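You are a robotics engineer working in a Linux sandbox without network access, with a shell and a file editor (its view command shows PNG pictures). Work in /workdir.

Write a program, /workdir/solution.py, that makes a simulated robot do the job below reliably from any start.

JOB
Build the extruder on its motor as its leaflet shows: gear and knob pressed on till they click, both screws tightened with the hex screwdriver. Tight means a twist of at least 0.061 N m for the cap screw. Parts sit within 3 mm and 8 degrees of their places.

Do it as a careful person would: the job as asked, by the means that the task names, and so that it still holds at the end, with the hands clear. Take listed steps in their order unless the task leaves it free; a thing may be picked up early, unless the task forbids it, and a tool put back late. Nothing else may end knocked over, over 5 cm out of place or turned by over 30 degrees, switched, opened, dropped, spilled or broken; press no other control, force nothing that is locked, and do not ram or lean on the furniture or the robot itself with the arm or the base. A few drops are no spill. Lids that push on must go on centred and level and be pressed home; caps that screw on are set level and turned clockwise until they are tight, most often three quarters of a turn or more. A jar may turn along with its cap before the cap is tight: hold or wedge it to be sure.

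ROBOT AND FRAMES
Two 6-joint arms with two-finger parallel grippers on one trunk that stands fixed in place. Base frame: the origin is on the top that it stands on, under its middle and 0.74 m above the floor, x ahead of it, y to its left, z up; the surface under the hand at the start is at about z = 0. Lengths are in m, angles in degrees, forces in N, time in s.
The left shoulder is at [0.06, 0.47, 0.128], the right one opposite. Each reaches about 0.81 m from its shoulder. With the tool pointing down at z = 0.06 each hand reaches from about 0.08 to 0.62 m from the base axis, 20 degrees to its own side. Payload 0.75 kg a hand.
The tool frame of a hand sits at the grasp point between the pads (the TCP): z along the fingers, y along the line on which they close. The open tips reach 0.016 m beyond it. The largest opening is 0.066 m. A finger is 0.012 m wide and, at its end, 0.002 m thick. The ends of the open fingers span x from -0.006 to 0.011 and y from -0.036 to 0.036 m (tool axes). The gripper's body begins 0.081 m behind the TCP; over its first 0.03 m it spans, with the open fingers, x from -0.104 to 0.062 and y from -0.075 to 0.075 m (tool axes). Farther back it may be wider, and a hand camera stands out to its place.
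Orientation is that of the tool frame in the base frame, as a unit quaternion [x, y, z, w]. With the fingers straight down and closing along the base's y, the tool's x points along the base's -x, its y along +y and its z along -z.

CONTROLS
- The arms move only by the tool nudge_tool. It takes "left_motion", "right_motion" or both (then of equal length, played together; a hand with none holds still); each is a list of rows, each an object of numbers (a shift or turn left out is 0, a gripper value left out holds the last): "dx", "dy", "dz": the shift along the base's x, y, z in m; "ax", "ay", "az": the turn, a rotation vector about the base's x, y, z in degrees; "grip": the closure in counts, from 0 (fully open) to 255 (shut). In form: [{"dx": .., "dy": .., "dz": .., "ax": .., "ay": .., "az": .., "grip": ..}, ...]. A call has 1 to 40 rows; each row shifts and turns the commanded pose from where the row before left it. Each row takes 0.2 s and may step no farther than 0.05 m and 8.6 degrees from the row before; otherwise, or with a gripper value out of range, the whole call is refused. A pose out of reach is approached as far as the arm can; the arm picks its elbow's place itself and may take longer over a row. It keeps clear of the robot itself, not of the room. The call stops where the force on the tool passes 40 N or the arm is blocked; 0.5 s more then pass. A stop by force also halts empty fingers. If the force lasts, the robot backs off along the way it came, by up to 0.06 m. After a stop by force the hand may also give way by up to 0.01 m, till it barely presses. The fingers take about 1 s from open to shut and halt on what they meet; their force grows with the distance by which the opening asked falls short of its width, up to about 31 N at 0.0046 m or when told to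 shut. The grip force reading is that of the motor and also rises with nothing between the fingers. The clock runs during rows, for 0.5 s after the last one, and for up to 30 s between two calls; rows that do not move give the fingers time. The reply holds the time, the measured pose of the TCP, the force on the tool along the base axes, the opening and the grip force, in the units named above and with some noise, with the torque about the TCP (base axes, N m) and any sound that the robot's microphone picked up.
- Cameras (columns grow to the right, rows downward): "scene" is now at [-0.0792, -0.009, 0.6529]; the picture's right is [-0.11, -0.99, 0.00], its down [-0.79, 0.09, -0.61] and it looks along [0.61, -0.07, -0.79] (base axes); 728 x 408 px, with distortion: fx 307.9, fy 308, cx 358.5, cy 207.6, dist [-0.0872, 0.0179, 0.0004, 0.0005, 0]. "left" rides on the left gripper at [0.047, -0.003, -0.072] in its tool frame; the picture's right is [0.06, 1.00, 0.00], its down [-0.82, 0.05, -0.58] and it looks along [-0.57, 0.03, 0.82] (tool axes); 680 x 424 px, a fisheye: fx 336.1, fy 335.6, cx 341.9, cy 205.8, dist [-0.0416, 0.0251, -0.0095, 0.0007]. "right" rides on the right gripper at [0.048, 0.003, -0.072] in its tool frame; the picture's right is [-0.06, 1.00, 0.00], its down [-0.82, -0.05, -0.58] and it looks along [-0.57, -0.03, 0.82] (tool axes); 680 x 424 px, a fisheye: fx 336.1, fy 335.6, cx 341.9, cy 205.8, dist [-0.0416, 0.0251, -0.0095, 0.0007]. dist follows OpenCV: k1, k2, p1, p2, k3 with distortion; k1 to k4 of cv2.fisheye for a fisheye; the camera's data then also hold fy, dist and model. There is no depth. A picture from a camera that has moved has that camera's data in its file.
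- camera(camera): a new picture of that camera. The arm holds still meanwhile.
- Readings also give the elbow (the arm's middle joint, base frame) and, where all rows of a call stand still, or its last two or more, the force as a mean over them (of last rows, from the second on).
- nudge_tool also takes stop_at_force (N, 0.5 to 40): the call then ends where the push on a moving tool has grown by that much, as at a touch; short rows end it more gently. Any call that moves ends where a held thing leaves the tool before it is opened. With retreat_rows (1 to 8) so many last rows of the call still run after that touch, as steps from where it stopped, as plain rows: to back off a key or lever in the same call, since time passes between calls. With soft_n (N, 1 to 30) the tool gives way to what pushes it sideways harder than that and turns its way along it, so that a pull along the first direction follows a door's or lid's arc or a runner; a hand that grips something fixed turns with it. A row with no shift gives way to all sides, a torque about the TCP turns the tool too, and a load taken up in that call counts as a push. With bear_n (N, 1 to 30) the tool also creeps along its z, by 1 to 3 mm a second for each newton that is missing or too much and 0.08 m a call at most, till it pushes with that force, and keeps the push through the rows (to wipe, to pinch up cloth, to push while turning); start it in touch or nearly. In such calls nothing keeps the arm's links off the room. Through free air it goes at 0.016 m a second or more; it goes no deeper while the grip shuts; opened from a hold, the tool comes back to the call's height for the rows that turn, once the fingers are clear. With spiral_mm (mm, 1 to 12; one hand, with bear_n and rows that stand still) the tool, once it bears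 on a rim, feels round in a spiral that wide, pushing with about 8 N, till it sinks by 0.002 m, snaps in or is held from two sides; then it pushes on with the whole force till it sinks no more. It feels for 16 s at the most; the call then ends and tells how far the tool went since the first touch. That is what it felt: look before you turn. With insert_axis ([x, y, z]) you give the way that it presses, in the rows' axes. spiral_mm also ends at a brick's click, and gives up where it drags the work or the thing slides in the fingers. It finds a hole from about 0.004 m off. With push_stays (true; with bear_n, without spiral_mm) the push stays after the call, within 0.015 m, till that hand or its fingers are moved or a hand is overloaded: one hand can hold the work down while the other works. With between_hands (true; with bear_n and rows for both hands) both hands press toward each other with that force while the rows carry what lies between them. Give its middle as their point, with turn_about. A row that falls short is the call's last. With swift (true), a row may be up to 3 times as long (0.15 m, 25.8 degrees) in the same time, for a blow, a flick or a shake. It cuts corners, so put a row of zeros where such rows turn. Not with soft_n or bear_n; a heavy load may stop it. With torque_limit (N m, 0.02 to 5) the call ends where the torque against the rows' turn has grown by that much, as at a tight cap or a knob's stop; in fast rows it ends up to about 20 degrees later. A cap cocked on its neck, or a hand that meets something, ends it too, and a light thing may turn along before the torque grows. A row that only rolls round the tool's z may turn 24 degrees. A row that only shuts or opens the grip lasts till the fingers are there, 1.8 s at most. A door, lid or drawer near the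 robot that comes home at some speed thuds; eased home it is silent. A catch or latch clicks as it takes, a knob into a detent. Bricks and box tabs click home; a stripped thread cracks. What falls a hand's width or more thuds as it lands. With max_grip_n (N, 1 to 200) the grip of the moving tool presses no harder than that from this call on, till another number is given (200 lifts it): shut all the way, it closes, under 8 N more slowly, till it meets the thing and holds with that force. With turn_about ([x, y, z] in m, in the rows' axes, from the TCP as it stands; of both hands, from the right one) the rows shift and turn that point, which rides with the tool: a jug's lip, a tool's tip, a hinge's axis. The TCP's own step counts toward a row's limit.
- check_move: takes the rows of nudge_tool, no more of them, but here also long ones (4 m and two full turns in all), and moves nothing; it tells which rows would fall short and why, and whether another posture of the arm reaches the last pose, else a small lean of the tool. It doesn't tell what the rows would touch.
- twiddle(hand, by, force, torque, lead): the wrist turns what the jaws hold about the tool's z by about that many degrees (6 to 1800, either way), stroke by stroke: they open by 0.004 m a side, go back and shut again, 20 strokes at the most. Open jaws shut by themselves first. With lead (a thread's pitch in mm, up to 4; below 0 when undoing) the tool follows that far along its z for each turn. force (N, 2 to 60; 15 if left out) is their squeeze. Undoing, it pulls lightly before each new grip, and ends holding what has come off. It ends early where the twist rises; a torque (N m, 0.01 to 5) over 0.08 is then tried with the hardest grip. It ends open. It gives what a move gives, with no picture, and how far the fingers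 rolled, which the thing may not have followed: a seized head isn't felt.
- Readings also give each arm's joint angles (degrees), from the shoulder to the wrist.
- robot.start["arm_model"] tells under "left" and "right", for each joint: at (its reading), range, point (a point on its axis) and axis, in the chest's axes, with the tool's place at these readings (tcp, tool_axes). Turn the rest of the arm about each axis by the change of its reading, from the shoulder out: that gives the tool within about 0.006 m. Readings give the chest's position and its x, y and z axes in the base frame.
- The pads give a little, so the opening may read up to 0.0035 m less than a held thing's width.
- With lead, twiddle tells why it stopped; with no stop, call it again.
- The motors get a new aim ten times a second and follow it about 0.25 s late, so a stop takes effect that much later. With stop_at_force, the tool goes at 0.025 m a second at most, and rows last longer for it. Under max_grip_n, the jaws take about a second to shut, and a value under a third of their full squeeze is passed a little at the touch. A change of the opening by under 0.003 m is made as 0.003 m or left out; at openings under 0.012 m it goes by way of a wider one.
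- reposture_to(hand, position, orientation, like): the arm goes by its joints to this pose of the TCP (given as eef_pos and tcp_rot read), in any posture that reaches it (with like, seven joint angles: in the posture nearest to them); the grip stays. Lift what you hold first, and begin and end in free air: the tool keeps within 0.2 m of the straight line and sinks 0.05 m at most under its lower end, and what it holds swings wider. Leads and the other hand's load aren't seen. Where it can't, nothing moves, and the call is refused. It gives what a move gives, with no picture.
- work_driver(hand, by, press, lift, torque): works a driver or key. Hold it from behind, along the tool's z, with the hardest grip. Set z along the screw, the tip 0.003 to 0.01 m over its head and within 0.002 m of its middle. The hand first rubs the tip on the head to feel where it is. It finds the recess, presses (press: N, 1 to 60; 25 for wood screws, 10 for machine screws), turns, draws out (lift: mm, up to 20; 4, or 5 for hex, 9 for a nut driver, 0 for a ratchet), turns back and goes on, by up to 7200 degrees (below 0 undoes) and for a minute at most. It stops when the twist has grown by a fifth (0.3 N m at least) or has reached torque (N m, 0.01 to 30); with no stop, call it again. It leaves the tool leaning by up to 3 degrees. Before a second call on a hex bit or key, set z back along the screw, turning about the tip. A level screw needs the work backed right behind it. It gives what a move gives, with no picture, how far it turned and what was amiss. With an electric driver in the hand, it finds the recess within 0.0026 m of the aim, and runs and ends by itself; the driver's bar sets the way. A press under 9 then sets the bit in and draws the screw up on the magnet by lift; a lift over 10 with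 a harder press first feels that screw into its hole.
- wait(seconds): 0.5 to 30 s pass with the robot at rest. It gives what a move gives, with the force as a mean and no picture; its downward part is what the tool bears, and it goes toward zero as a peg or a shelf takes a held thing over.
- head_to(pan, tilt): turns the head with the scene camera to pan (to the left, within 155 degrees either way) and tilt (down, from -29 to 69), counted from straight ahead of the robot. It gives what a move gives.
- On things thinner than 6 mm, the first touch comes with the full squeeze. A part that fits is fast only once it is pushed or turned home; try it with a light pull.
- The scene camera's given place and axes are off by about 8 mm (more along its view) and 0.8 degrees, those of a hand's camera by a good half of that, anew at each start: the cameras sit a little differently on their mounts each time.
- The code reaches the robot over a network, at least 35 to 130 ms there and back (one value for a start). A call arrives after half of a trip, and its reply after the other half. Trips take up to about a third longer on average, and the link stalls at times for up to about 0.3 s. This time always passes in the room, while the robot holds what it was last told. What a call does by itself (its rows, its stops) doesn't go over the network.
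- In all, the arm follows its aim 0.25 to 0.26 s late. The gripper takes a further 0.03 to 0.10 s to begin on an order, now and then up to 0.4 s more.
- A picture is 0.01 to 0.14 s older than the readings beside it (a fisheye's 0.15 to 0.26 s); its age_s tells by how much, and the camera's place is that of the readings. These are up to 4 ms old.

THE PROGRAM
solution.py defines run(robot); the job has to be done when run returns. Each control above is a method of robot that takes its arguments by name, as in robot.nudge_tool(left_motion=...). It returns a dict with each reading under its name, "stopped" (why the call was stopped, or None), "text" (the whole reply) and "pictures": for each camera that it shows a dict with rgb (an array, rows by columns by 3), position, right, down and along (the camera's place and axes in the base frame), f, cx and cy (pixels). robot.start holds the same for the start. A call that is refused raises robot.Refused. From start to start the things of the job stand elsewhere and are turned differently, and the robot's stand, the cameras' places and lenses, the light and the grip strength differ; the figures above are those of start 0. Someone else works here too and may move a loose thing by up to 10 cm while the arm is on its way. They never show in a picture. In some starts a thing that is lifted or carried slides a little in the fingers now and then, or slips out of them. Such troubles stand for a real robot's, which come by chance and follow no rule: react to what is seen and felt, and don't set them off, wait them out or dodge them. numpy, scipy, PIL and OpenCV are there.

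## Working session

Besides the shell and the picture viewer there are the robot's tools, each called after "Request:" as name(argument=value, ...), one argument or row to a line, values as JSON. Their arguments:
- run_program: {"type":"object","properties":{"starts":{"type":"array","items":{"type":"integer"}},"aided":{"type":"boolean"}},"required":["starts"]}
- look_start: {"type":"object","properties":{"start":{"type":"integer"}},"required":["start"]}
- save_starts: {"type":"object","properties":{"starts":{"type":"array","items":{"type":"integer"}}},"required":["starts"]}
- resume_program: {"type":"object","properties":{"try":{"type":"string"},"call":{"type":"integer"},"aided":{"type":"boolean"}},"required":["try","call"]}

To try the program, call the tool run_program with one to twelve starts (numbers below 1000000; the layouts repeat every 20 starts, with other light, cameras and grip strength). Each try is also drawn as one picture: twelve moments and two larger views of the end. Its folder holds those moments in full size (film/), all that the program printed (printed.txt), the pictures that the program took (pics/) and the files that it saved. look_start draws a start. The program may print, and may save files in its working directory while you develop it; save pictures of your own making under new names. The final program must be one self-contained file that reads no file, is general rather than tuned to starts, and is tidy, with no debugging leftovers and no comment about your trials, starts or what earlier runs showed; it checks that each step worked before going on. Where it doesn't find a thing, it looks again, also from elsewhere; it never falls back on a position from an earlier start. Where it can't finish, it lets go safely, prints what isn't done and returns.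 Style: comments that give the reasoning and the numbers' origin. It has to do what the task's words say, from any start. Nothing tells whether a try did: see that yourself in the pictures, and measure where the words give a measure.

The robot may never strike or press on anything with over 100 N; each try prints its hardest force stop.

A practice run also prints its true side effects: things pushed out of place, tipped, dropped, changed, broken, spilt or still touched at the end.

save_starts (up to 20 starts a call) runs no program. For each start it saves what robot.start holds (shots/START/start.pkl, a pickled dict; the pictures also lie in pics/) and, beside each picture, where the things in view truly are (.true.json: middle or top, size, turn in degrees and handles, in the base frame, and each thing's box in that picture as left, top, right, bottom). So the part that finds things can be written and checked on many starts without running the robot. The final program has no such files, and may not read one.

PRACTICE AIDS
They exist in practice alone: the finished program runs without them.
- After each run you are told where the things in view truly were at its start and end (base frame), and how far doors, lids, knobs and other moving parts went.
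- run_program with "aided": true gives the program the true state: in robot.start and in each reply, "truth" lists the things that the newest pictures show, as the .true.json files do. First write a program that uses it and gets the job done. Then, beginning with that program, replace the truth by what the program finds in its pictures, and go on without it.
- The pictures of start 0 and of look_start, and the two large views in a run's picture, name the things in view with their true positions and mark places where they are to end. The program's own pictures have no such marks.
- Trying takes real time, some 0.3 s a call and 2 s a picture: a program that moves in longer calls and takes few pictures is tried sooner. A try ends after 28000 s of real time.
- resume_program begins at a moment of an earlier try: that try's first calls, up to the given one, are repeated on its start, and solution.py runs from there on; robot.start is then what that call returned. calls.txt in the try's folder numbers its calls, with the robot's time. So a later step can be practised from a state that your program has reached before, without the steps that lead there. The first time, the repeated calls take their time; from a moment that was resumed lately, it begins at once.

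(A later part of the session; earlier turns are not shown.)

```bash
cd /workdir; cat src/60_cell.py src/65_kit.py
```

```text
# ---------------------------------------------------------------------------------------------
# The work place: looking at things and getting about between them
# ---------------------------------------------------------------------------------------------

ROUND = 15      # a round part looks the same at any yaw; holds on it are tried in these steps
SLIDE = (2.0, 0.1, 2.0, 0.3, 8.0, 0.3)      # how a part may slide between the pads,
SWING = (6.0, 0.3, 6.0, 0.5, 38.0, 0.5)     # and how at the worst


class Thing(Frame):
    """Something on the table, which looks the same after each period of yaw. A fit must score the
    least to count, which is about two thirds of what the thing scores in a close picture."""

    def __init__(self, cell, name, shape, colour, least, period=360):
        super().__init__(cell.world, None, np.eye(4), np.zeros(6))
        self.name, self.shape, self.colour, self.least, self.period = name, shape, colour, least, period
        self.known, self.seated, self.merit = False, False, np.inf
        cell.things.append(self)

    def lying(self, spot, yaw, rest):
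        """Its pose on the table with its middle over the spot, tipped by the rest's turn."""
        tipped = upright(0, 0, 0, yaw) @ pose(rotation=turn(rest))
        low = 0.0 if not np.any(rest) and self.shape is not SPRING else moved(tipped, self.shape.corners)[:, 2].min()
        return pose((*(spot - moved(tipped, self.shape.middle)[:2]), -low)) @ tipped

    def lay(self, spot, spread, yaw=0.0, yaw_spread=90.0, rest=(0, 0, 0)):
        """Supposes it to lie so."""
        self.put(None, self.lying(spot, yaw, rest), np.zeros(6))
        slopes = carried(pose(self.shape.middle, self.local[:3, :3].T))
        level = (0.5, 3.0, 3.0) if np.any(rest) else (0.05, 0.1, 0.1)
        self.world.cov[self.slot, self.slot] = slopes @ np.diag(np.square([spread, spread, *level, yaw_spread])) @ slopes.T

    def forget(self):
        self.put(None, np.eye(4), np.zeros(6))
        self.known = self.seated = False


def hand_pose(point, yaw, lean):
    """Fingers down, then leant towards the hand's camera, which at yaw 0 is on the side of -x."""
    return upright(*point, yaw) @ pose(rotation=turn((0, -lean, 0))) @ DOWN


def spaced(extent, step):
    """Values a step apart that come within half a step of anything up to that extent from zero."""
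    count = int(round(extent / step))
    return np.arange(-count, count + 1) * step


class Cell:
    def __init__(self, robot):
        self.robot, self.world, self.things = robot, World(), []
        self.arms = [Arm(robot, self.world, hand) for hand in ('right', 'left')]
        self.head = Frame(self.world, None, np.eye(4), np.zeros(6))
        self.eye = Frame(self.world, self.head, np.eye(4), (6, 6, 9, 0.7, 0.7, 0.7))
        self.scene = self.distances = None

    def known(self):
        """The things whose places are known, but for those in a hand."""
        return [thing for thing in self.things if thing.known and all(thing is not arm.load for arm in self.arms)]

    # Looking

    def look(self, arm):
        view = arm.picture()
        arm.mask_fingers(view)
        return view

    def look_down(self):
        """A picture of the whole work area from the head, with the arms out of the way."""
        for arm in self.arms:
            self.park(arm)
        self.robot.head_to(pan=0, tilt=66)
        self.robot.wait(seconds=0.5)
        self.scene = View(self.robot.camera(camera='scene')['pictures']['scene'], self.eye)
        self.head.local = self.scene.told

    def map_obstacles(self):
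        self.distances = Chart(self.scene, self.known()).distances()

    def paint(self, view, thing):
        """The thing's colour in the picture, scaled so that it sums to 1 over a silhouette full of it."""
        area = np.sum(view.silhouette(thing.shape, inverse(view.camera.at) @ thing.at) & view.free)
        return likeness(view.tint(), thing.colour) * view.free / np.float32(max(area, 30))

    def search(self, view, thing, paint=None, screens=()):
        """Fits the thing to the picture, trying as widely as its pose is in doubt."""
        into = inverse(view.camera.at)
        expected, shape = into @ thing.at, thing.shape
        sight = unit(moved(expected, shape.middle))
        others = [(other.shape, into @ other.at) for other in self.things if other.known and other is not thing
                  and length(np.cross(moved(into @ other.at, other.shape.middle), sight)) < other.shape.radius + shape.radius]
        others += [(screen, into @ at) for screen, at in screens]
        points, pixels, _, _ = view.outline(shape, expected, others)
        if len(points) < 8:
            return Fit(expected)
        middle = points.mean(0)
        sight, about = moved(expected, middle), carried(pose(-middle))
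        doubt = self.world.doubt(thing, view.camera) + 0.04 * np.eye(6)
        centred, along = about @ doubt @ about.T, unit(sight) @ expected[:3, :3]
        deep = np.sqrt(along @ centred[:3, :3] @ along)
        reach = 2.5 * view.focal[0] / length(sight) * np.sqrt(np.trace(centred[:3, :3]) - deep ** 2)
        spin = np.diag([1.0, 1.0, float(thing.period > ROUND)])
        variances, axes = np.linalg.eigh(spin @ doubt[3:, 3:] @ spin)
        changed = lambda change: expected @ pose(middle) @ twist(change) @ pose(-middle)

        def tries(way, extent):
            # The fit pulls in from some 3 pixels off, so the starts lie 6 pixels apart.
            shift = view.project(moved(changed(way), points)) - pixels
            return np.outer(spaced(extent, 6 / length(shift - shift.mean(0)).max()), way)

        ways = [tries(np.r_[0, 0, 0, axis], min(2 * np.sqrt(abs(variance)), thing.period / 2 if abs(axis[2]) > 0.9 else 180))
                for variance, axis in zip(variances, axes.T)] + [tries(np.r_[along, 0, 0, 0], 2 * deep)]
        starts = [changed(sum(changes)) for changes in product(*ways)]
        return view.find(shape, starts, np.linalg.inv(doubt), reach, others, paint)

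    def learn(self, view, thing, fit):
        """Takes in the fit if the picture bears it out."""
        if fit.score < thing.least or fit.count < 25:
            return False
        # Bevels and blur make a thing look some 0.25 mm thicker or thinner, and so nearer or farther.
        self.world.learn(thing, view.camera, fit, max(0.003, 0.25 / thing.shape.thickness))
        return True

    def measure(self, view, thing):
        """Learns the thing's pose from the picture. A seated part that isn't where it was may have been
        turned on its pin, and is sought more widely."""
        fit = self.search(view, thing, None if thing.seated or thing.colour is GREY else self.paint(view, thing))
        if thing.seated and fit.score < thing.least and fit.count >= 25:
            before = self.world.cov.copy()
            thing.loosen(np.multiply(thing.play, (1.5, 1.5, 1, 1, 1, 5)))
            fit = self.search(view, thing)
            if fit.score < thing.least + 0.1:
                self.world.cov = before
                return False
        return self.learn(view, thing, fit)

    def measure_load(self, view, arm):
        """Learns how the part lies in the fingers. If it fits worse than it did, and much better in
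        another pose, it has slid. Bare metal mirrors what is round it, so its colour doesn't count."""
        part, screens = arm.load, [(finger_solids(arm.held + 2.5), arm.tips.at)]
        paint = None if part.colour in (YELLOW, GREY) else 0.4 * self.paint(view, part)
        view = view.unmasked()
        fit = self.search(view, part, paint, screens)
        for wider in (SLIDE, SWING if part.shape is not DRIVER else SLIDE, SLIDE):
            if fit.score >= part.least and fit.merit() > part.merit - 0.1:
                break
            before = self.world.cov.copy()
            arm.grip.loosen(wider)
            other, self.world.cov = self.search(view, part, paint, screens), before
            if other.merit() > fit.merit() + (0.2 if wider is SWING else 0.1):
                fit, was = other, arm.grip.local
                arm.grip.local = inverse(arm.tips.at) @ view.camera.at @ fit.at @ inverse(part.local)
                note('SLID', part.name, twist_of(inverse(was) @ arm.grip.local), fit.score)
                arm.grip.loosen(SLIDE)
        part.merit = fit.merit()
        return self.learn(view, part, fit)

    def observe(self, arm, things):
        """Takes a picture and learns from it about these things and the one in the fingers. Gives
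        those that it bore out."""
        view = self.look(arm)
        seen = [arm.load] if arm.load and self.measure_load(view, arm) else []
        return seen + [thing for thing in things if thing is not arm.load and self.measure(view, thing)]

    # Keeping clear

    def clearance(self, points, but=(), margins=0.0):
        """How near the points, less their margins, come to any known thing."""
        nearest, margins = 50.0, np.broadcast_to(margins, len(points))
        for thing in self.known():
            if thing not in but:
                local = moved(inverse(thing.at), points)
                near = length(local - thing.shape.middle) - margins < thing.shape.radius + nearest
                if near.any():
                    nearest = min(nearest, (thing.shape.distance(local[near]) - margins[near]).min())
        return nearest

    def room(self, points, margins=0.0):
        """How near they come to whatever else the head's last picture showed."""
        if self.distances is None:
            return 50.0
        cells = np.clip(np.round((points - CELLS[0, 0])[:, :2] / CELL), 0, np.array(CELLS.shape[:2]) - 1).astype(int)
        return (np.maximum(self.distances[tuple(cells.T)], points[:, 2:] - LEVELS).min(1) - margins).min()

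    def viewpoint(self, point, distance, yaw=0.0, lean=0.0, arms=None):
        """Brings a hand to a free pose, so far from the point, in which its camera sees the point past
        the fingertips. The yaw wished for counts from the direction in which the arm reaches."""
        options = []
        for arm in arms or self.arms:
            sight = unit(-(inverse(arm.tips.at) @ arm.camera.at)[:3, 3])
            away = np.asarray(point) - SHOULDERS[arm.hand]
            for more_yaw, other_lean, farther in product(range(-180, 180, 20), range(-20, 70, 10), (0, 50)):
                tips = hand_pose(point, np.degrees(np.arctan2(away[1], away[0])) + yaw + more_yaw, other_lean) @ pose(-(distance + farther) * sight)
                options.append((strain(arm.hand, tips @ inverse(TIPS)) + (more_yaw / 60) ** 2 + ((other_lean - lean) / 20) ** 2
                                + farther / 15 + length(away) / 200, arm, tips))
        for cost, arm, tips in sorted(options, key=lambda option: option[0]):
            points = moved(tips, hand_points(OPEN))
            if cost < np.inf and min(self.clearance(points), self.room(points), points[:, 2].min()) > 22:
                self.travel(arm, arm.tips, tips)
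                arm.open_to(OPEN)
                return arm
        return None

    def travel(self, arm, frame, goal, lowest=45.0, alone=True):
        """Up, across and down again, and no higher than it takes to clear everything, so that
        nothing could fall far. The other arm gets out of the way first."""
        for other in self.arms * alone:
            if other is not arm:
                self.park(other)
        start, points = frame.at, moved(inverse(arm.chain.at) @ arm.tips.at, hand_points(arm.width)[::3])
        if arm.load:
            points = np.r_[points, moved(inverse(arm.chain.at) @ arm.load.at, arm.load.shape.corners)]
        other = cKDTree(np.concatenate([moved(other.tips.at, hand_points(other.width)) for other in self.arms if other is not arm]))
        for height in np.arange(min(start[2, 3], goal[2, 3], 320), 330, 15):
            ends = [raised(at, max(0.0, height - at[2, 3])) for at in (start, goal)]
            first, last = (arm.joints_at(frame, at) for at in ends)
            gap = twist_of(inverse(ends[0]) @ ends[1])
            across = [first + s * (last - first) for s in eased(max(length(gap[:3]) / 28, np.abs(last - first).max() / 7))]
            swept = [moved(tool_at(arm.hand, joints + arm.chain.errors(joints)), points) for joints in [first] + across]
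            if min(at[:, 2].min() for at in swept) > lowest and all(self.clearance(at) > 14 and self.room(at) > 8 and other.query(at)[0].min() > 25 for at in swept):
                break
        up, down = (arm.line(frame, a, b, 20) if length((a - b)[:3, 3]) > 1 else [] for a, b in ((start, ends[0]), (ends[1], goal)))
        arm.lead = np.zeros(6)
        arm.follow(up + across + down)
        arm.recall()

    def park(self, arm):
        """High up at its own side, out of the other arm's way and the head's sight."""
        goal = hand_pose((200, np.sign(SHOULDERS[arm.hand][1]) * 330, 290), 0, 0)
        if length((goal - arm.tips.at)[:3, 3]) > 40:
            self.travel(arm, arm.tips, goal, lowest=100, alone=False)


# ---------------------------------------------------------------------------------------------
# The kit, and finding its things
# ---------------------------------------------------------------------------------------------

class Part(Thing):
    """A loose part. Its seat is a pose in its base's frame; it meets its pin or hole at the entry
    height over that, and is let go at the drop height. Seated, it can turn by the swing. A hold is
    the point between the pads, how far the fingertips reach past it, the yaw of the closing line
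    and the part's width there. The rests are the turns by which it may lie tipped on the table."""

    def __init__(self, cell, name, shape, colour, least, period, base, seat, entry, holds, drop=0.0, proud=0.0, swing=0.0, rests=()):
        super().__init__(cell, name, shape, colour, least, period)
        self.base, self.seat, self.entry, self.holds, self.drop, self.proud = base, seat, entry, holds, drop, proud
        self.play, self.rests = (0.4, 0.4, 0.15, 0.2, 0.2, swing), [(0, 0, 0), *rests]

    def turns(self):
        """The turns that leave it looking the same."""
        return [upright(0, 0, 0, yaw) for yaw in range(0, 360, self.period)]

    def goals(self):
        """The poses in its base's frame that it may end in. The spring may also go in rolled about its
        own axis; the driver goes back facing as it did."""
        rolls = (0, -8, -14) if self.shape is SPRING else (0,)
        turns = [np.eye(4)] if self.shape is DRIVER else self.turns()
        return [self.seat @ pose(rotation=turn((roll, 0, 0))) @ each for roll in rolls for each in turns]


class Kit(Cell):
    def __init__(self, robot):
        super().__init__(robot)
        self.motor = motor = Thing(self, 'motor', MOTOR, GREY, 0.5)
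        self.holder = Thing(self, 'holder', HOLDER, GREY, 0.4)
        side = [(0, 90, 0)]
        self.driver = Part(self, 'driver', DRIVER, YELLOW, 0.33, 60, self.holder, pose((0, 0, 4.6)), 38.5, [], drop=6, rests=[(87, 0, 0)])
        self.driver.play = (0.5, 0.5, 0.3, 2, 2, 8)      # it leans in its wide hole
        self.body = body = Part(self, 'body', BODY, RED, 0.45, 360, motor, pose((0, 0, PLATE)), SHAFT - PLATE,
                                [((-23.3, 0, 14), 8, 0, 58.8), ((-23.3, -17, 15), 6, 90, 12.3)], swing=1.2)
        self.bush = Part(self, 'bush', BUSH, YELLOW, 0.4, ROUND, motor, pose((HOLE, -HOLE, FLOOR)), PIN - FLOOR, [((0, 0, 11), 6, 0, 11.2)], rests=side)
        self.lever = lever = Part(self, 'lever', LEVER, BLUE, 0.42, 360, motor, upright(HOLE, -HOLE, FLOOR, 0.5), 16.1,
                                  [((0, 0, 10), 2.6, 90, 18.2), ((0, 42, 8), 4, 90, 11.9)], swing=2.5)
        self.spring = Part(self, 'spring', SPRING, YELLOW, 0.28, 180, body, pose((4.8, 21.3, 11.1)), 11.7, [((0, 0, 0), 2, 0, 11.0)], drop=2.5, swing=2.0)
        self.gear = Part(self, 'gear', GEAR, YELLOW, 0.28, ROUND, motor, pose((0, 0, FLOOR + 1.4)), SHAFT - FLOOR - 1.4, [((0, 0, 11), 3.5, 0, 18.2)], drop=2, proud=2.5, rests=side)
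        self.bearing = Part(self, 'bearing', BEARING, GREY, 0.48, ROUND, lever, pose((-23.5, 2.6, 6.3)), 9.1, [((0, 0, 5), 2.3, 0, 22.4)], drop=3.7)
        self.cover = Part(self, 'cover', COVER, WHITE, 0.5, 360, motor, pose((0, 0, WALL)), SHAFT - WALL,
                          [((16.9, 9, 10.5), 4, 0, 29.5), ((16.9, 14, 10.5), 4, 90, 5.9)], swing=1.2)
        self.screws = [Part(self, 'screw', SCREW, BLACK, 0.3, ROUND, motor, pose((-HOLE, y, PLATE)), LID - PLATE,
                            [((0, 0, 33), 4.5, 0, 7.7)], drop=3, rests=[(0, 93, 0)]) for y in (-HOLE, HOLE)]
        self.knob = Part(self, 'knob', KNOB, GREEN, 0.3, ROUND, motor, pose((0, 0, LID + 0.5)), SHAFT - LID - 0.5, [((0, 0, 10), 3, 0, 27.0)], drop=2, proud=3.4, rests=side)
        self.inspected = []      # spots, each with the part found there or None

    def marks(self):
        """What shows best where the assembly is."""
        return [self.motor] + [part for part in (self.cover, self.body, self.lever) if part.seated]

    # The fixed things

    def find_fixture(self, thing):
        """Tries the dark blobs in the head's picture till one has the thing's edges. The right one
        scores about 0.8, the others and the wrong way round under 0.6."""
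        view, leads = self.scene, []
        for spot in Chart(view, self.known()).spots(thing):
            for yaw in range(0, 360, 90):
                thing.lay(spot, 10, yaw, 22)
                fit = self.search(view, thing)
                # The driver's yellow handle stands at one end of its holder.
                handle = view.silhouette(DRIVER, fit.at) > 0
                extra = likeness(view.tint()[handle], YELLOW).mean() if thing is self.holder and handle.any() else 0.0
                leads.append((fit.score + 0.2 * extra, fit.at))
            if max(lead[0] for lead in leads) > 0.7:
                break
        merit, at = max(leads, key=lambda lead: lead[0], default=(0, None))
        note('fixture', thing.name, np.sort([lead[0] for lead in leads])[::-1][:6], len(leads))
        if merit < 0.58:
            raise Setback(f'the {thing.name} is not in sight')
        at = self.eye.at @ at
        thing.lay(moved(at, thing.shape.middle)[:2], 12, yaw_of(at), 3)
        thing.known = True

    def survey(self):
        """Finds motor and holder, and lets each hand measure itself against the motor."""
        for thing in self.things:
            thing.forget()
        self.look_down()
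        self.find_fixture(self.motor)
        self.find_fixture(self.holder)
        self.driver.put(self.holder, self.driver.seat, np.add(self.driver.play, (0, 0, 0, 0, 0, 7)))
        for screw, y in zip(self.screws, SOCKETS):
            screw.put(self.holder, pose((0, y, 4)), (0.3, 0.3, 0.2, 1, 1, 0))
        for thing in (self.driver, *self.screws):
            thing.known = True
        self.map_obstacles()
        for arm in self.arms[::-1]:
            self.calibrate(arm)
        for thing in (self.motor, self.holder):
            fit = self.search(self.scene, thing)
            if fit.score > 0.3:
                self.world.learn(thing, self.eye, fit, 0.02)
        note('eye', twist_of(self.eye.local), 'motor', twist_of(self.motor.at), 'holder', twist_of(self.holder.at))

    def calibrate(self, arm):
        """Looks at the motor from several sides, which shows how the joints and the camera's mount err."""
        seen, marks = 0, np.zeros(2)
        for distance, yaw, lean in ((155, 0, 0), (125, -90, 0), (125, 90, 0), (115, 0, 35)):
            if not self.viewpoint(moved(self.motor.at, (0, 0, 45)), distance, yaw, lean, [arm]):
                continue
            view = arm.picture()
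            at = inverse(arm.camera.at) @ arm.tips.at
            starts = [pose(depth * unit(at[:3, 3])) @ at for depth in (0, -4, 4, -8, 8)]
            fit = view.find(finger_edges(arm.width), starts, np.linalg.inv(self.world.doubt(arm.tips, arm.camera) + 0.04 * np.eye(6)), 40)
            note('   fingers', fit.score)
            if fit.score > 0.75:
                self.world.learn(arm.tips, arm.camera, fit)
            arm.mask_fingers(view)
            if self.measure(view, self.motor):
                seen, at = seen + 1, inverse(arm.camera.at) @ self.motor.at
                ends = [view.find(MOTOR_MARKS, [at @ upright(0, 0, 0, yaw)], 25 * np.eye(6), 0).score for yaw in (0, 180)]
                note('   ends', ends)
                if ends[1] > ends[0] + 0.15:
                    self.motor.turn_by(upright(0, 0, 0, 180))
        if seen < 2:
            raise Setback(f'the {arm.hand} hand could not make out the motor')

    # The loose parts

    def overviews(self):
        """Pictures to seek a part in: the head's, then the hands' from behind the motor and the holder,
        which hide some of the table from the head, and from all over the work area."""
        for _ in range(2):
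            self.look_down()
            self.map_obstacles()
            yield self.scene
        hidden = [(*(1.2 * moved(thing.at, thing.shape.middle)[:2]), 0) for thing in (self.motor, self.holder)]
        for point in hidden + [(x, y, 0) for y in (0, -160, 160, -320, 320) for x in (170, 300, 430)]:
            arm = self.viewpoint(point, 150, lean=-10)
            if arm:
                yield self.look(arm)

    def confirm(self, part):
        """Whether the part is where it is thought to be, from one of several sides."""
        around = [self.holder] if part.parent is self.holder else self.marks() if part.parent else []
        for yaw in (0, 80, -80):
            arm = self.viewpoint(moved(part.at, part.shape.middle), 70 + part.shape.radius, yaw, lean=10)
            if arm and part in self.observe(arm, [thing for thing in around if thing is not part] + [part]):
                return True
        return False

    def find(self, part):
        if not (part.known and part.parent and self.confirm(part)):
            last_spot = part.known and moved(part.at, part.shape.middle)[:2]
            part.forget()
            part.known = last_spot is not False and self.inspect(part, last_spot)
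            if not part.known:
                self.locate(part)

    def locate(self, part):
        """Visits the likely spots till the part is found at one."""
        visited = []
        for view in self.overviews():
            def order(spot):
                found = [what for where, what in self.inspected if length(where - spot) < 12]
                return 1 if not found else 0 if found[-1] is part else 2
            for spot in sorted(Chart(view, self.known()).spots(part), key=order)[:5]:
                if sum(length(spot - other) < 20 for other in visited) < 1 + (view is not self.scene):
                    visited.append(spot)
                    if self.inspect(part, spot):
                        part.known = True
                        self.map_obstacles()
                        return
        raise Unfinished(f'the {part.name} is nowhere to be seen')

    def inspect(self, part, spot):
        """Takes a close look at a spot. What lies there is the part if it fits, and no other loose part
        of its colour fills the blob better."""
        arm = self.viewpoint((*spot, 5), 85, lean=-10)
        if not arm:
            return False
        view = self.look(arm)
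        spots = sorted(Chart(view, self.known()).spots(part), key=lambda other: length(other - spot))
        if not spots or length(spots[0] - spot) > 110:
            return False
        like, leads = likeness(view.tint(), part.colour) * view.free, []
        rivals = [other for other in self.things if other.colour is part.colour and not other.known and other.shape is not part.shape]
        for tipped in (False, True):
            for each in [part] + rivals:
                for rest in each.rests[1:] if tipped else each.rests[:1]:
                    each.lay(spots[0], 2 + each.shape.radius / 10, rest=rest)
                    fit = self.search(view, each, self.paint(view, each))
                    # Blur spreads a colour by up to two pixels either way.
                    taken, blob = view.silhouette(each.shape, fit.at), like > 0
                    core, rim, around = (grow(taken, np.ones((size, size), np.uint8)) > 0 for grow, size in ((cv2.erode, 3), (cv2.dilate, 5), (cv2.dilate, 17)))
                    filled = np.sum(blob & core) / max(1, np.sum(core & (view.free > 0) | blob & around & ~rim))
                    note('   lead', each.name, rest, fit.score, filled)
                    if fit.score >= each.least and (filled > 0.62 or each.colour is GREY):
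                        leads.append((filled + 0.3 * fit.score, each, rest, fit))
            if leads and max(lead[0] for lead in leads) > 0.95 or leads and part.colour is not YELLOW:
                break
        _, found, rest, fit = max(leads, key=lambda lead: lead[0], default=(0, None, None, None))
        self.inspected.append((spots[0], found))
        if found is not part:
            return False
        at = view.camera.at @ fit.at
        part.lay(moved(at, part.shape.middle)[:2], 5, yaw_of(at @ pose(rotation=turn(rest).T)), 4, rest)
        return self.learn(view, part, self.search(view, part, self.paint(view, part)))
```

```bash
cd /workdir; cat dev/wrap.py dev/make.sh dev/lg.sh dev/res.py dev/show.py dev/ed.py; ls runs
```

```text
# ---- development wrapper ----
import pickle, sys, time, traceback
np.set_printoptions(precision=2, suppress=True, linewidth=200)
LOG, SHOTS, CLOCK = [], [], [0.0, 0, 0]
def note(*a):
    LOG.append(f'[{CLOCK[1]:3d} t{CLOCK[0]:.0f} p{CLOCK[2]}] ' + ' '.join(f'{x:.2f}' if isinstance(x, float) else str(x) for x in a))
class Rec:
    def __init__(s, robot): s.r, s.log = robot, []; s.start = robot.start; s.Refused = robot.Refused; s.truth = robot.start.get('truth')
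    def __getstate__(s): return {}
    def __getattr__(s, n):
        if n.startswith('__'): raise AttributeError(n)
        def f(**kw):
            CLOCK[1] += 1; r = getattr(s.r, n)(**kw); CLOCK[0] = r.get('time', CLOCK[0]); CLOCK[2] += n == 'camera'
            s.log.append((n, kw, {k: v for k, v in r.items() if k != 'pictures'}))
            if r.get('truth'): s.truth = r['truth']
            extra = [l for l in r.get('text', '').split('\n') if not l.startswith(('stops so far', 'time', 'left', 'right', 'chest', 'head')) and l]
            if n != 'camera' and (extra or r.get('stopped')): note('  !', n, r.get('stopped'), '|', ' / '.join(extra)[:500])
            return r
        return f
_search = Cell.search
def search(self, view, thing, paint=None, screens=()):
    before = inverse(view.camera.at) @ thing.at
    t = time.process_time(); fit = _search(self, view, thing, paint, screens)
    d = pose(rotation=thing.at[:3, :3]); off = twist_of(d @ inverse(before) @ fit.at @ inverse(d))
    note('   see', thing.name, fit.score, fit.count, 'm', float(fit.match), off, f'{time.process_time() - t:.1f}s')
    free = np.packbits(view.free)
    if SHOTS and np.array_equal(SHOTS[-1]['free'], free): free = SHOTS[-1]['free']
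    SHOTS.append(dict(pic=CLOCK[2], name=thing.name, fit=fit.at, score=fit.score, count=fit.count, before=before, camera=view.camera.at,
                      free=free, all={t.name: inverse(view.camera.at) @ t.at for t in self.things if t.known}, scene=not view.fisheye,
                      tips=[inverse(view.camera.at) @ at for _, at in screens], held=[a.load.name for a in self.arms if a.load]))
    return fit
Cell.search = search
CHECKS, STEP = {}, [0]
def checkpoint(cell, name):
    fr = cell.world.frames; ix = lambda f: None if f is None else fr.index(f)
    keep = ('local', 'joints', 'known', 'seated', 'merit', 'tight')
    CHECKS[name] = pickle.dumps(dict(call=CLOCK[1], step=STEP[0], cov=cell.world.cov, frames=[(ix(f.parent), {k: v for k, v in f.__dict__.items() if k in keep}) for f in fr],
        arms=[({k: getattr(a, k) for k in ('joints', 'width', 'force', 'command', 'lead', 'way', 'moves', 'held')}, ix(a.load)) for a in cell.arms],
        obstacles=None if cell.distances is None else np.packbits(cell.distances < 0),
        start={k: v if k != 'pictures' else {c: dict(p, rgb=np.zeros((8, 8, 3), np.uint8)) for c, p in v.items()} for k, v in cell.robot.start.items() if k != 'truth'}))
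    note('CHECKPOINT', name)
def restore(robot):
    import base64, zlib
    st = pickle.loads(zlib.decompress(base64.b64decode(STATE))); robot.start = st['start']; CLOCK[1] = st['call']; STEP[0] = st['step']
    cell = Builder(robot); fr = cell.world.frames; cell.world.cov = st['cov']
    for f, (p, d) in zip(fr, st['frames']): f.parent = None if p is None else fr[p]; f.__dict__.update(d)
    for a, (d, l) in zip(cell.arms, st['arms']): a.__dict__.update(d); a.load = None if l is None else fr[l]
    if st['obstacles'] is not None:
        m = np.unpackbits(st['obstacles'])[:CELLS[..., 0].size * len(LEVELS)].reshape(*CELLS.shape[:2], -1)
        sp = lambda mask: CELL * cv2.distanceTransform(np.uint8(mask), cv2.DIST_L2, 5)
        cell.distances = np.stack([sp(m[..., i] == 0) - sp(m[..., i] > 0) for i in range(len(LEVELS))], -1)
    return cell
STATE, LAST, HOOK = None, 99, None
def run(robot):
    robot = Rec(robot); t0 = time.process_time()
    try:
        builder = restore(robot) if STATE else Builder(robot)
        steps = builder.steps()
        if HOOK: return HOOK(builder)
        try:
            while STEP[0] < min(len(steps), LAST + 1):
                checkpoint(builder, str(STEP[0])); note('STEP', STEP[0], steps[STEP[0]][0])
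                builder.attempt(*steps[STEP[0]]); STEP[0] += 1
            print('Built.')
        except Unfinished as reason:
            print(f'Giving up at step {STEP[0]}: {reason}.'); note('UNFINISHED', reason)
        builder.withdraw()
    except Exception:
        note(traceback.format_exc()); print(traceback.format_exc()[-700:])
    finally:
        print(f'sim {CLOCK[0]:.0f} s, {CLOCK[1]} calls, {CLOCK[2]} pictures, cpu {time.process_time() - t0:.0f} s')
        open('log.txt', 'w').write('\n'.join(LOG) + '\n'); pickle.dump((robot.log, SHOTS), open('log.pkl', 'wb')); pickle.dump(CHECKS, open('checks.pkl', 'wb'))
#!/bin/bash
cd /workdir; cat src/*.py > solution.py; for f in "$@"; do cat dev/$f.py >> solution.py; done; python3 -c "exec(open('solution.py').read())"
#!/bin/bash
# compact log: no per-fit lines
grep -v '  see \|  fingers\|stops so far: [0-9]*, the hardest at [0-9]* N$\|CHECKPOINT\|   ends' /workdir/runs/$1/log.txt | sed 's/  */ /g; s/\[ /[/g' | sed -E "s/^\[[0-9]+ t[0-9]+ (p[0-9]+)\]/\1/; s/(\.[0-9])[0-9]/\1/g" | cut -c1-${2:-150}
import pickle,sys,base64,zlib
C=pickle.load(open(f'/workdir/runs/{sys.argv[1]}/checks.pkl','rb'))
if len(sys.argv)<3: print({k:pickle.loads(v)['call'] for k,v in C.items()})
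else:
    open('/workdir/dev/state.py','w').write(f"STATE = {base64.b64encode(zlib.compress(C[sys.argv[2]]))!r}\n"); print('call',pickle.loads(C[sys.argv[2]])['call'])
from lib import *
SH=dict(motor=MOTOR,body=BODY,bush=BUSH,lever=LEVER,spring=SPRING,gear=GEAR,bearing=BEARING,cover=COVER,screw=SCREW,knob=KNOB,driver=DRIVER,holder=HOLDER)
def shots(run):
    log,S=pickle.load(open(f'/workdir/runs/{run}/log.pkl','rb')); return runpics(run),S
def view_of(P,s):
    v=View(loadpic(P[s['pic']-1])); v.free=np.unpackbits(s['free'])[:v.free.size].reshape(v.free.shape); return v
if __name__=='__main__':
    P,S=shots(sys.argv[1]); ims=[]
    for a in sys.argv[2:]:
        n,name,k=(a.split(':')+['',''])[:3]; k=int(k or 2); ss=[s for s in S if s['pic']==int(n)]
        if not ss: ims.append(label(draw(View(loadpic(P[int(n)-1])),[],k=k,size=360//k,centre=(340,170)),a)); continue
        last={s['name']:s for s in ss}; v=view_of(P,ss[0]); m=[s for s in last.values() if s['name']==name] or ss[-1:]
        c=v.project(moved(m[0]['fit'],SH[m[0]['name']].middle))
        ims.append(label(draw(v,[(SH[s['name']],s['fit']) for s in m+[s for s in last.values() if s is not m[0]]],k=k,size=360//k,centre=np.clip(c,0,v.size)),f"{n} {m[0]['name']} {m[0]['score']:.2f}"))
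    grid(ims,min(len(ims),3))
def sub(p,a,b):
    p='/workdir/src/'+[f for f in __import__('os').listdir('/workdir/src') if f.startswith(p)][0]
    s=open(p).read(); assert s.count(a)==1,(p,s.count(a),a); open(p,'w').write(s.replace(a,b))
def cut(p,a,z,b):
    """replace from a up to (not including) z"""
    p='/workdir/src/'+[f for f in __import__('os').listdir('/workdir/src') if f.startswith(p)][0]
    s=open(p).read(); assert s.count(a)==1,(p,s.count(a),a); i=s.index(a); j=s.index(z,i+1) if z else len(s); open(p,'w').write(s[:i]+b+s[j:])
002_start1
003_start0
004_start0
005_start0
006_start1
006_start2
006_start4
006_start6
007_start2
007_start4
007_start6
008_start0
008_start6
009_start0
010_start0
010_start2
011_start0
011_start2
012_start0
012_start14
013_start0
013_start14
014_start0
014_start14
015_start0
015_start14
016_start0
016_start14
016_start5
017_start14
017_start5
018_start0
018_start3
018_start5
018_start6
019_start11
019_start13
019_start17
019_start2
019_start24
019_start6
019_start8
019_start9
020_start0
020_start3
020_start5
020_start6
021_start6
022_start6
023_start6
024_start6
025_start6
026_start6
027_start6
028_start6
029_start6
030_start6
```

```bash
cd /workdir; cat dev/h1.py | head -60; python3 dev/res.py 020_start6; dev/lg.sh 020_start6 130 | awk '/STEP 14/,0' | head -120
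```

```text
def HOOK(b):
    arm=b.carrier(b.driver); screw=b.screws[0]; driver=b.driver
    driver.local=driver.local@pose((0,0,1.3))
    off=lambda:(driver.at-b.motor.at@screw.seat)[:3,3]-(0,0,35)
    yaw0=yaw_of(driver.at)+arm.joints[5]+145
    over=lambda h:upright(*moved(b.motor.at@screw.seat,(0,0,35+h)),yaw0)
    def mean(n=5):
        T=[]
        for i in range(n): arm.read(b.robot.head_to(pan=0,tilt=66) if 0 else b.robot.wait(seconds=0.5)); T.append(arm.torque)
        return np.mean(T)
    top=-0.5; done=False; low=0
    arm.rise(12,4); t0=CLOCK[0]; arm.anchor(); print('anchor',CLOCK[0]-t0)
    def slopes():
        tip=driver.at[:3,3]
        return np.array([np.radians(np.cross(f[:3,a],tip-f[:3,3])) for f,a in zip(links(arm.hand,arm.joints),AXES)]).T
    for t in range(20):
        t0=CLOCK[0]; arm.roll(-145-arm.command[5])
        if t%3==0:
            arm.grip.loosen((0.2,0.03,0.2,0.1,0.5,0.1)); b.observe(arm,b.marks())
            print('  axis',(inverse(arm.tool.at)@driver.at)[:3,3])
        arm.settle(driver,over(top+1.8),0.45,5); P=[off()]
        arm.sink(driver,off()[2]-top+8); P.append(off()); fixed=np.zeros(2); rest=0
        try:
            while arm.command[5]<162 and length(off()[:2])<3.2:
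                low=min(low,off()[2]); speed=12 if low>-4.4 else 5
                if off()[2]<top-1.0:
                    rest=163-arm.command[5]; arm.roll(rest,speed,torque_limit=0.06)
                else:
                    more=np.clip(fixed-0.6*off()[:2],-2,2)-fixed; fixed+=more
                    d=np.zeros(6); d[[0,4]]=np.linalg.solve(slopes()[:2,[0,4]],more); d[5]=min(20,163-arm.command[5])
                    arm.send([arm.command+d],min(speed,7.5),torque_limit=0.06)
                P.append(off())
        except Setback as e:
            print(e,'M',mean(),arm.joints[5],arm.command[5],off()); done=True
        P=np.array(P)
        print(t,f'{CLOCK[0]-t0:.0f}s top {top:.1f} z',' '.join(f'{z:.1f}' for z in P[:,2]),'| r',' '.join(f'{10*r:.0f}' for r in length(P[:,:2])),'rest',round(rest))
        if done: break
        if rest: top=0.5*(top+P[-2,2]+1.8)-0.68*rest/360
        arm.rise(15,5)
    for i in range(16):
        arm.roll(3,2); print(f'{arm.joints[5]:.1f} {mean(3):.3f} z {off()[2]:.1f}',arm.heard,end=' | ')
        if arm.heard or arm.command[5]>168: break
{'0': 0, '1': 38, '2': 94, '3': 144, '4': 196, '5': 196, '6': 267, '7': 267, '8': 315, '9': 348, '10': 348, '11': 388, '12': 408, '13': 460, '14': 477, '15': 524, '16': 571, 'over0_0': 607, 'over0_1': 618, 'over0_2': 632, 'over0_3': 645, 'over0_4': 660, 'over0_5': 671}
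p85 STEP 14 put in the screw
p86 PLAN screw right 0.4 best put 0.4 lean 0.0
p87 settled 1 [0.0 -0.3 -0.0]
p89 took screw [0.1 0.8 1.9 -0.3 0.2 0.1] width 7.1
p90 held [-0.1 -0.1 -4.5 1.0 0.3 0.0] 7.1
p91 settled 1 [0.6 -0.2 -0.3]
p92 grip [-0.1 -0.1 -4.6 1.1 -0.7 -0. ] doubt [0.2 0.2 0.6 0.2 0.3 0.5]
p92 settled 4 [-0.1 -0.2 0.8 ]
p92 lower 0.0 lag -0.8 push 0.6
p93 screw tip [-0.3 -0.7 -4.2] 0.2
p93 lower -0.3 lag 1.1 push 0.5
p93 lowered [-0.1 -0.2 2.6 0.1 -0.0 -0.0]
p94 placed screw [0.0 0.0 0.0 -0. 0. -0. ]
p94 STEP 15 put in the screw
p95 PLAN screw right 5.9 best put 0.2 lean 36.0
p96 settled 1 [0.3 0.5 -0.6]
p98 took screw [-0.0 -0.2 0.1 0.0 0.0 0.0] width 7.1
p99 held [-0.1 0.0 -4.5 -0.5 -0.5 0.3] 7.1
p100 settled 2 [-0.1 0.7 0.7]
p101 grip [-0.1 -0. -4.6 -0.4 -0.9 0.3] doubt [0.2 0.5 0.5 0.4 0.2 0.5]
p101 settled 3 [0.0 -0.0 -0.7]
p101 lower 0.3 lag 0.3 push 1.2
p102 screw tip [-0.3 -1.6 -4.1] 1.6
p102 lower -0.5 lag -0.5 push -0.2
p102 lowered [-0.4 1.5 2.4 1.6 0.6 -0.0]
p103 placed screw [-0.1 0.0 -0.1 -0.0 -0.0 -0. ]
p103 STEP 16 tighten a screw
p104 WIELD 0.4 right
p105 settled 2 [-0.5 -0.2 1.0]
p107 took driver [-1.0 0.2 -0.0 0.1 -0.0 -0.2] width 23.2
p108 held [0.1 0.0 -14.5 0.5 0.4 0.6] 23.2
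p109 settled 2 [-0.2 0.4 -0.9]
p110 settled 6 [-0.2 0.1 -0.5]
p110 driver grip [-0.3 0.1 -14.8 0.3 -0.8 0.6] stretch 579.3 [65.1 35.0 45.7 0.1 102.3 -0.9]
p110 on axis [[0.0 0.0 -1. ]
 [-0.5 -0.5 89.6]] 23.2
p110 ! work_driver the bit has slid off the head | turned: 0.0 / stopped: the bit has slid off the head
p110 driven [10.6 22.4 -0.6] 31.8 0.0
p111 SLID driver [-1.1 -0.0 -0.8 -0.1 7.6 -0.3 ] 0.5
p111 screw at [-23.3 -23.3 60.2] on axis [[-0.1 0. -0.9]
 [10.2 -0.3 88.4]] 23.2
p111 settled 2 [-0.4 0. -0.2]
p112 settled 1 [-0.5 -0.3 0.4]
p112 driver grip [-1.4 0.0 -15.6 0.1 6.9 0.2] stretch 554.9 [65.3 27.3 59.0 -0.4 89.4 -0.3]
p112 on axis [[-0.1 0. -0.9]
 [10.3 -0.1 88.5]] 23.2
p112 ! work_driver the bit has slid off the head | turned: 0.0 / stopped: the bit has slid off the head
p112 driven [8.5 18.0 -3.2] 25.3 0.0
p113 screw at [-23.4 -23.3 59.7] on axis [[-0.1 -0. -0.9]
 [15.0 0.0 87.4]] 23.2
p113 settled 3 [-0.4 0.6 0.8]
p114 settled 3 [-0.5 -0.0 -0.5 ]
p114 driver grip [-2.0 0.0 -16.0 -0.0 10.3 0.2] stretch 541.9 [65.3 24.1 64.8 -0.4 83.1 -0.8]
p114 on axis [[-0.1 -0. -0.9]
 [15.0 0.1 87.5]] 23.2
p114 ! work_driver the bit has slid off the head | turned: 0.0 / stopped: the bit has slid off the head
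p114 driven [12.0 25.9 -2.2] 35.5 0.0
p115 SLID driver [-1.9 0.0 0.9 -0.0 7.7 -0.0] 0.5
p115 screw at [-23.4 -23.3 59.2] on axis [[-0.3 -0. -0.9]
 [25.1 0.3 86.2]] 23.2
p115 settled 2 [0.2 0.4 -0.7]
p116 settled 3 [0.1 -0.6 0.2]
p116 driver grip [-3.7 0.0 -14.7 -0.1 18.1 0.1] stretch 513.3 [65.4 17.6 75.9 -0.9 70.5 0.2]
p116 on axis [[-0.3 -0. -0.9]
 [25.1 0.3 86.2]] 23.2
p116 ! work_driver the bit has slid off the head | turned: 0.0 / stopped: the bit has slid off the head
p116 driven [10.7 22.4 -4.8] 29.2 0.0
p117 screw at [-23.4 -23.3 59.4] on axis [[-0.3 0. -0.9]
 [31.9 -0.2 83.2]] 23.2
p117 settled 2 [0.5 0.2 -0.6]
p118 settled 5 [-0.2 0.5 -1.0]
p118 driver grip [-4.4 0.0 -15.0 0.2 23.2 0.2] stretch 497.0 [65.2 14.8 81.5 -0.2 63.0 -0.4]
p118 on axis [[-0.4 0. -0.9]
 [32.0 -0.2 83.3]] 23.2
p118 ! work_driver the bit has left its recess | turned: 12.0 / stopped: the bit has left its recess
p118 driven [18.8 46.2 -4.6] 35.8 12.0
p119 screw at [-23.4 -23.2 59.0] on axis [[-0.4 0. -0.8]
 [39.1 -0.0 79.2]] 23.2
p119 settled 2 [-0.5 0.8 0.6]
p120 settled 1 [0.0 0.4 0.6]
p120 driver grip [-5.3 0.0 -15.3 0.0 28.9 0.3] stretch 475.6 [65.4 11.3 88.2 -0.9 53.9 0.0]
p120 on axis [[-0.4 -0. -0.8]
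 [39.1 0.0 79.3]] 23.2
p120 ! work_driver the bit has slid off the head | turned: 9.0 / stopped: the bit has slid off the head
p120 driven [8.6 53.9 -33.9] 30.4 9.0
p121 SLID driver [3.0 -0.3 1.4 -1.2 -20.6 -0.6] 0.4
p121 screw at [-23.3 -23.2 58.6] on axis [[-0.1 -0.0 -0.9]
 [12.0 1.6 88.4]] 23.2
p121 SETBACK tighten a screw the screw is not tight
p123 settled 3 [0.5 0.2 -0.1]
p124 grip [-2.2 -0.2 -15.4 -1.4 7.6 -0.2] doubt [0.5 0.4 0.8 0.1 0.1 0.1]
p124 settled 4 [0.1 -0.1 -0.2]
p124 lower 0.5 lag 0.5 push 6.7
p124 lowered [-0.6 -1.9 1.5 -0.7 -0.3 -0.5]
p124 ! nudge_tool None | heard: thud
p128 SETBACK tighten a screw the driver is not in its place
p130 lead driver (0, 0, 0) 0.3 0.0
p130 lead driver (87, 0, 0) 0.3 0.9
p130 WIELD inf right
p130 SETBACK tighten a screw the fingers cannot get at the driver
p131 lead driver (0, 0, 0) 0.0 0.1
p131 lead driver (87, 0, 0) 0.2 0.9
p131 ! nudge_tool stopped in row 3 (right hand): the force on the tool passed its limit at 47 N (the readings are from after the s
p131 SETBACK tighten a screw stopped in row 3 (right hand): the force on the tool passed its limit at 47 N (the readings are from 
p133 lead driver (0, 0, 0) 0.5 0.0
p133 lead driver (87, 0, 0) 0.2 0.9
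p134 lead driver (0, 0, 0) 0.0 0.0
p134 lead driver (87, 0, 0) 0.0 0.5
p137 lead driver (0, 0, 0) 0.1 0.3
p137 lead driver (87, 0, 0) 0.7 0.9
p137 WIELD inf right
p137 SETBACK tighten a screw the fingers cannot get at the driver
p138 lead driver (0, 0, 0) 0.0 0.2
p138 lead driver (87, 0, 0) 0.4 0.9
p138 WIELD inf right
p138 SETBACK tighten a screw the fingers cannot get at the driver
p139 lead driver (0, 0, 0) 0.1 0.0
p139 lead driver (87, 0, 0) 0.4 0.9
p139 WIELD inf right
p139 SETBACK tighten a screw the fingers cannot get at the driver
```

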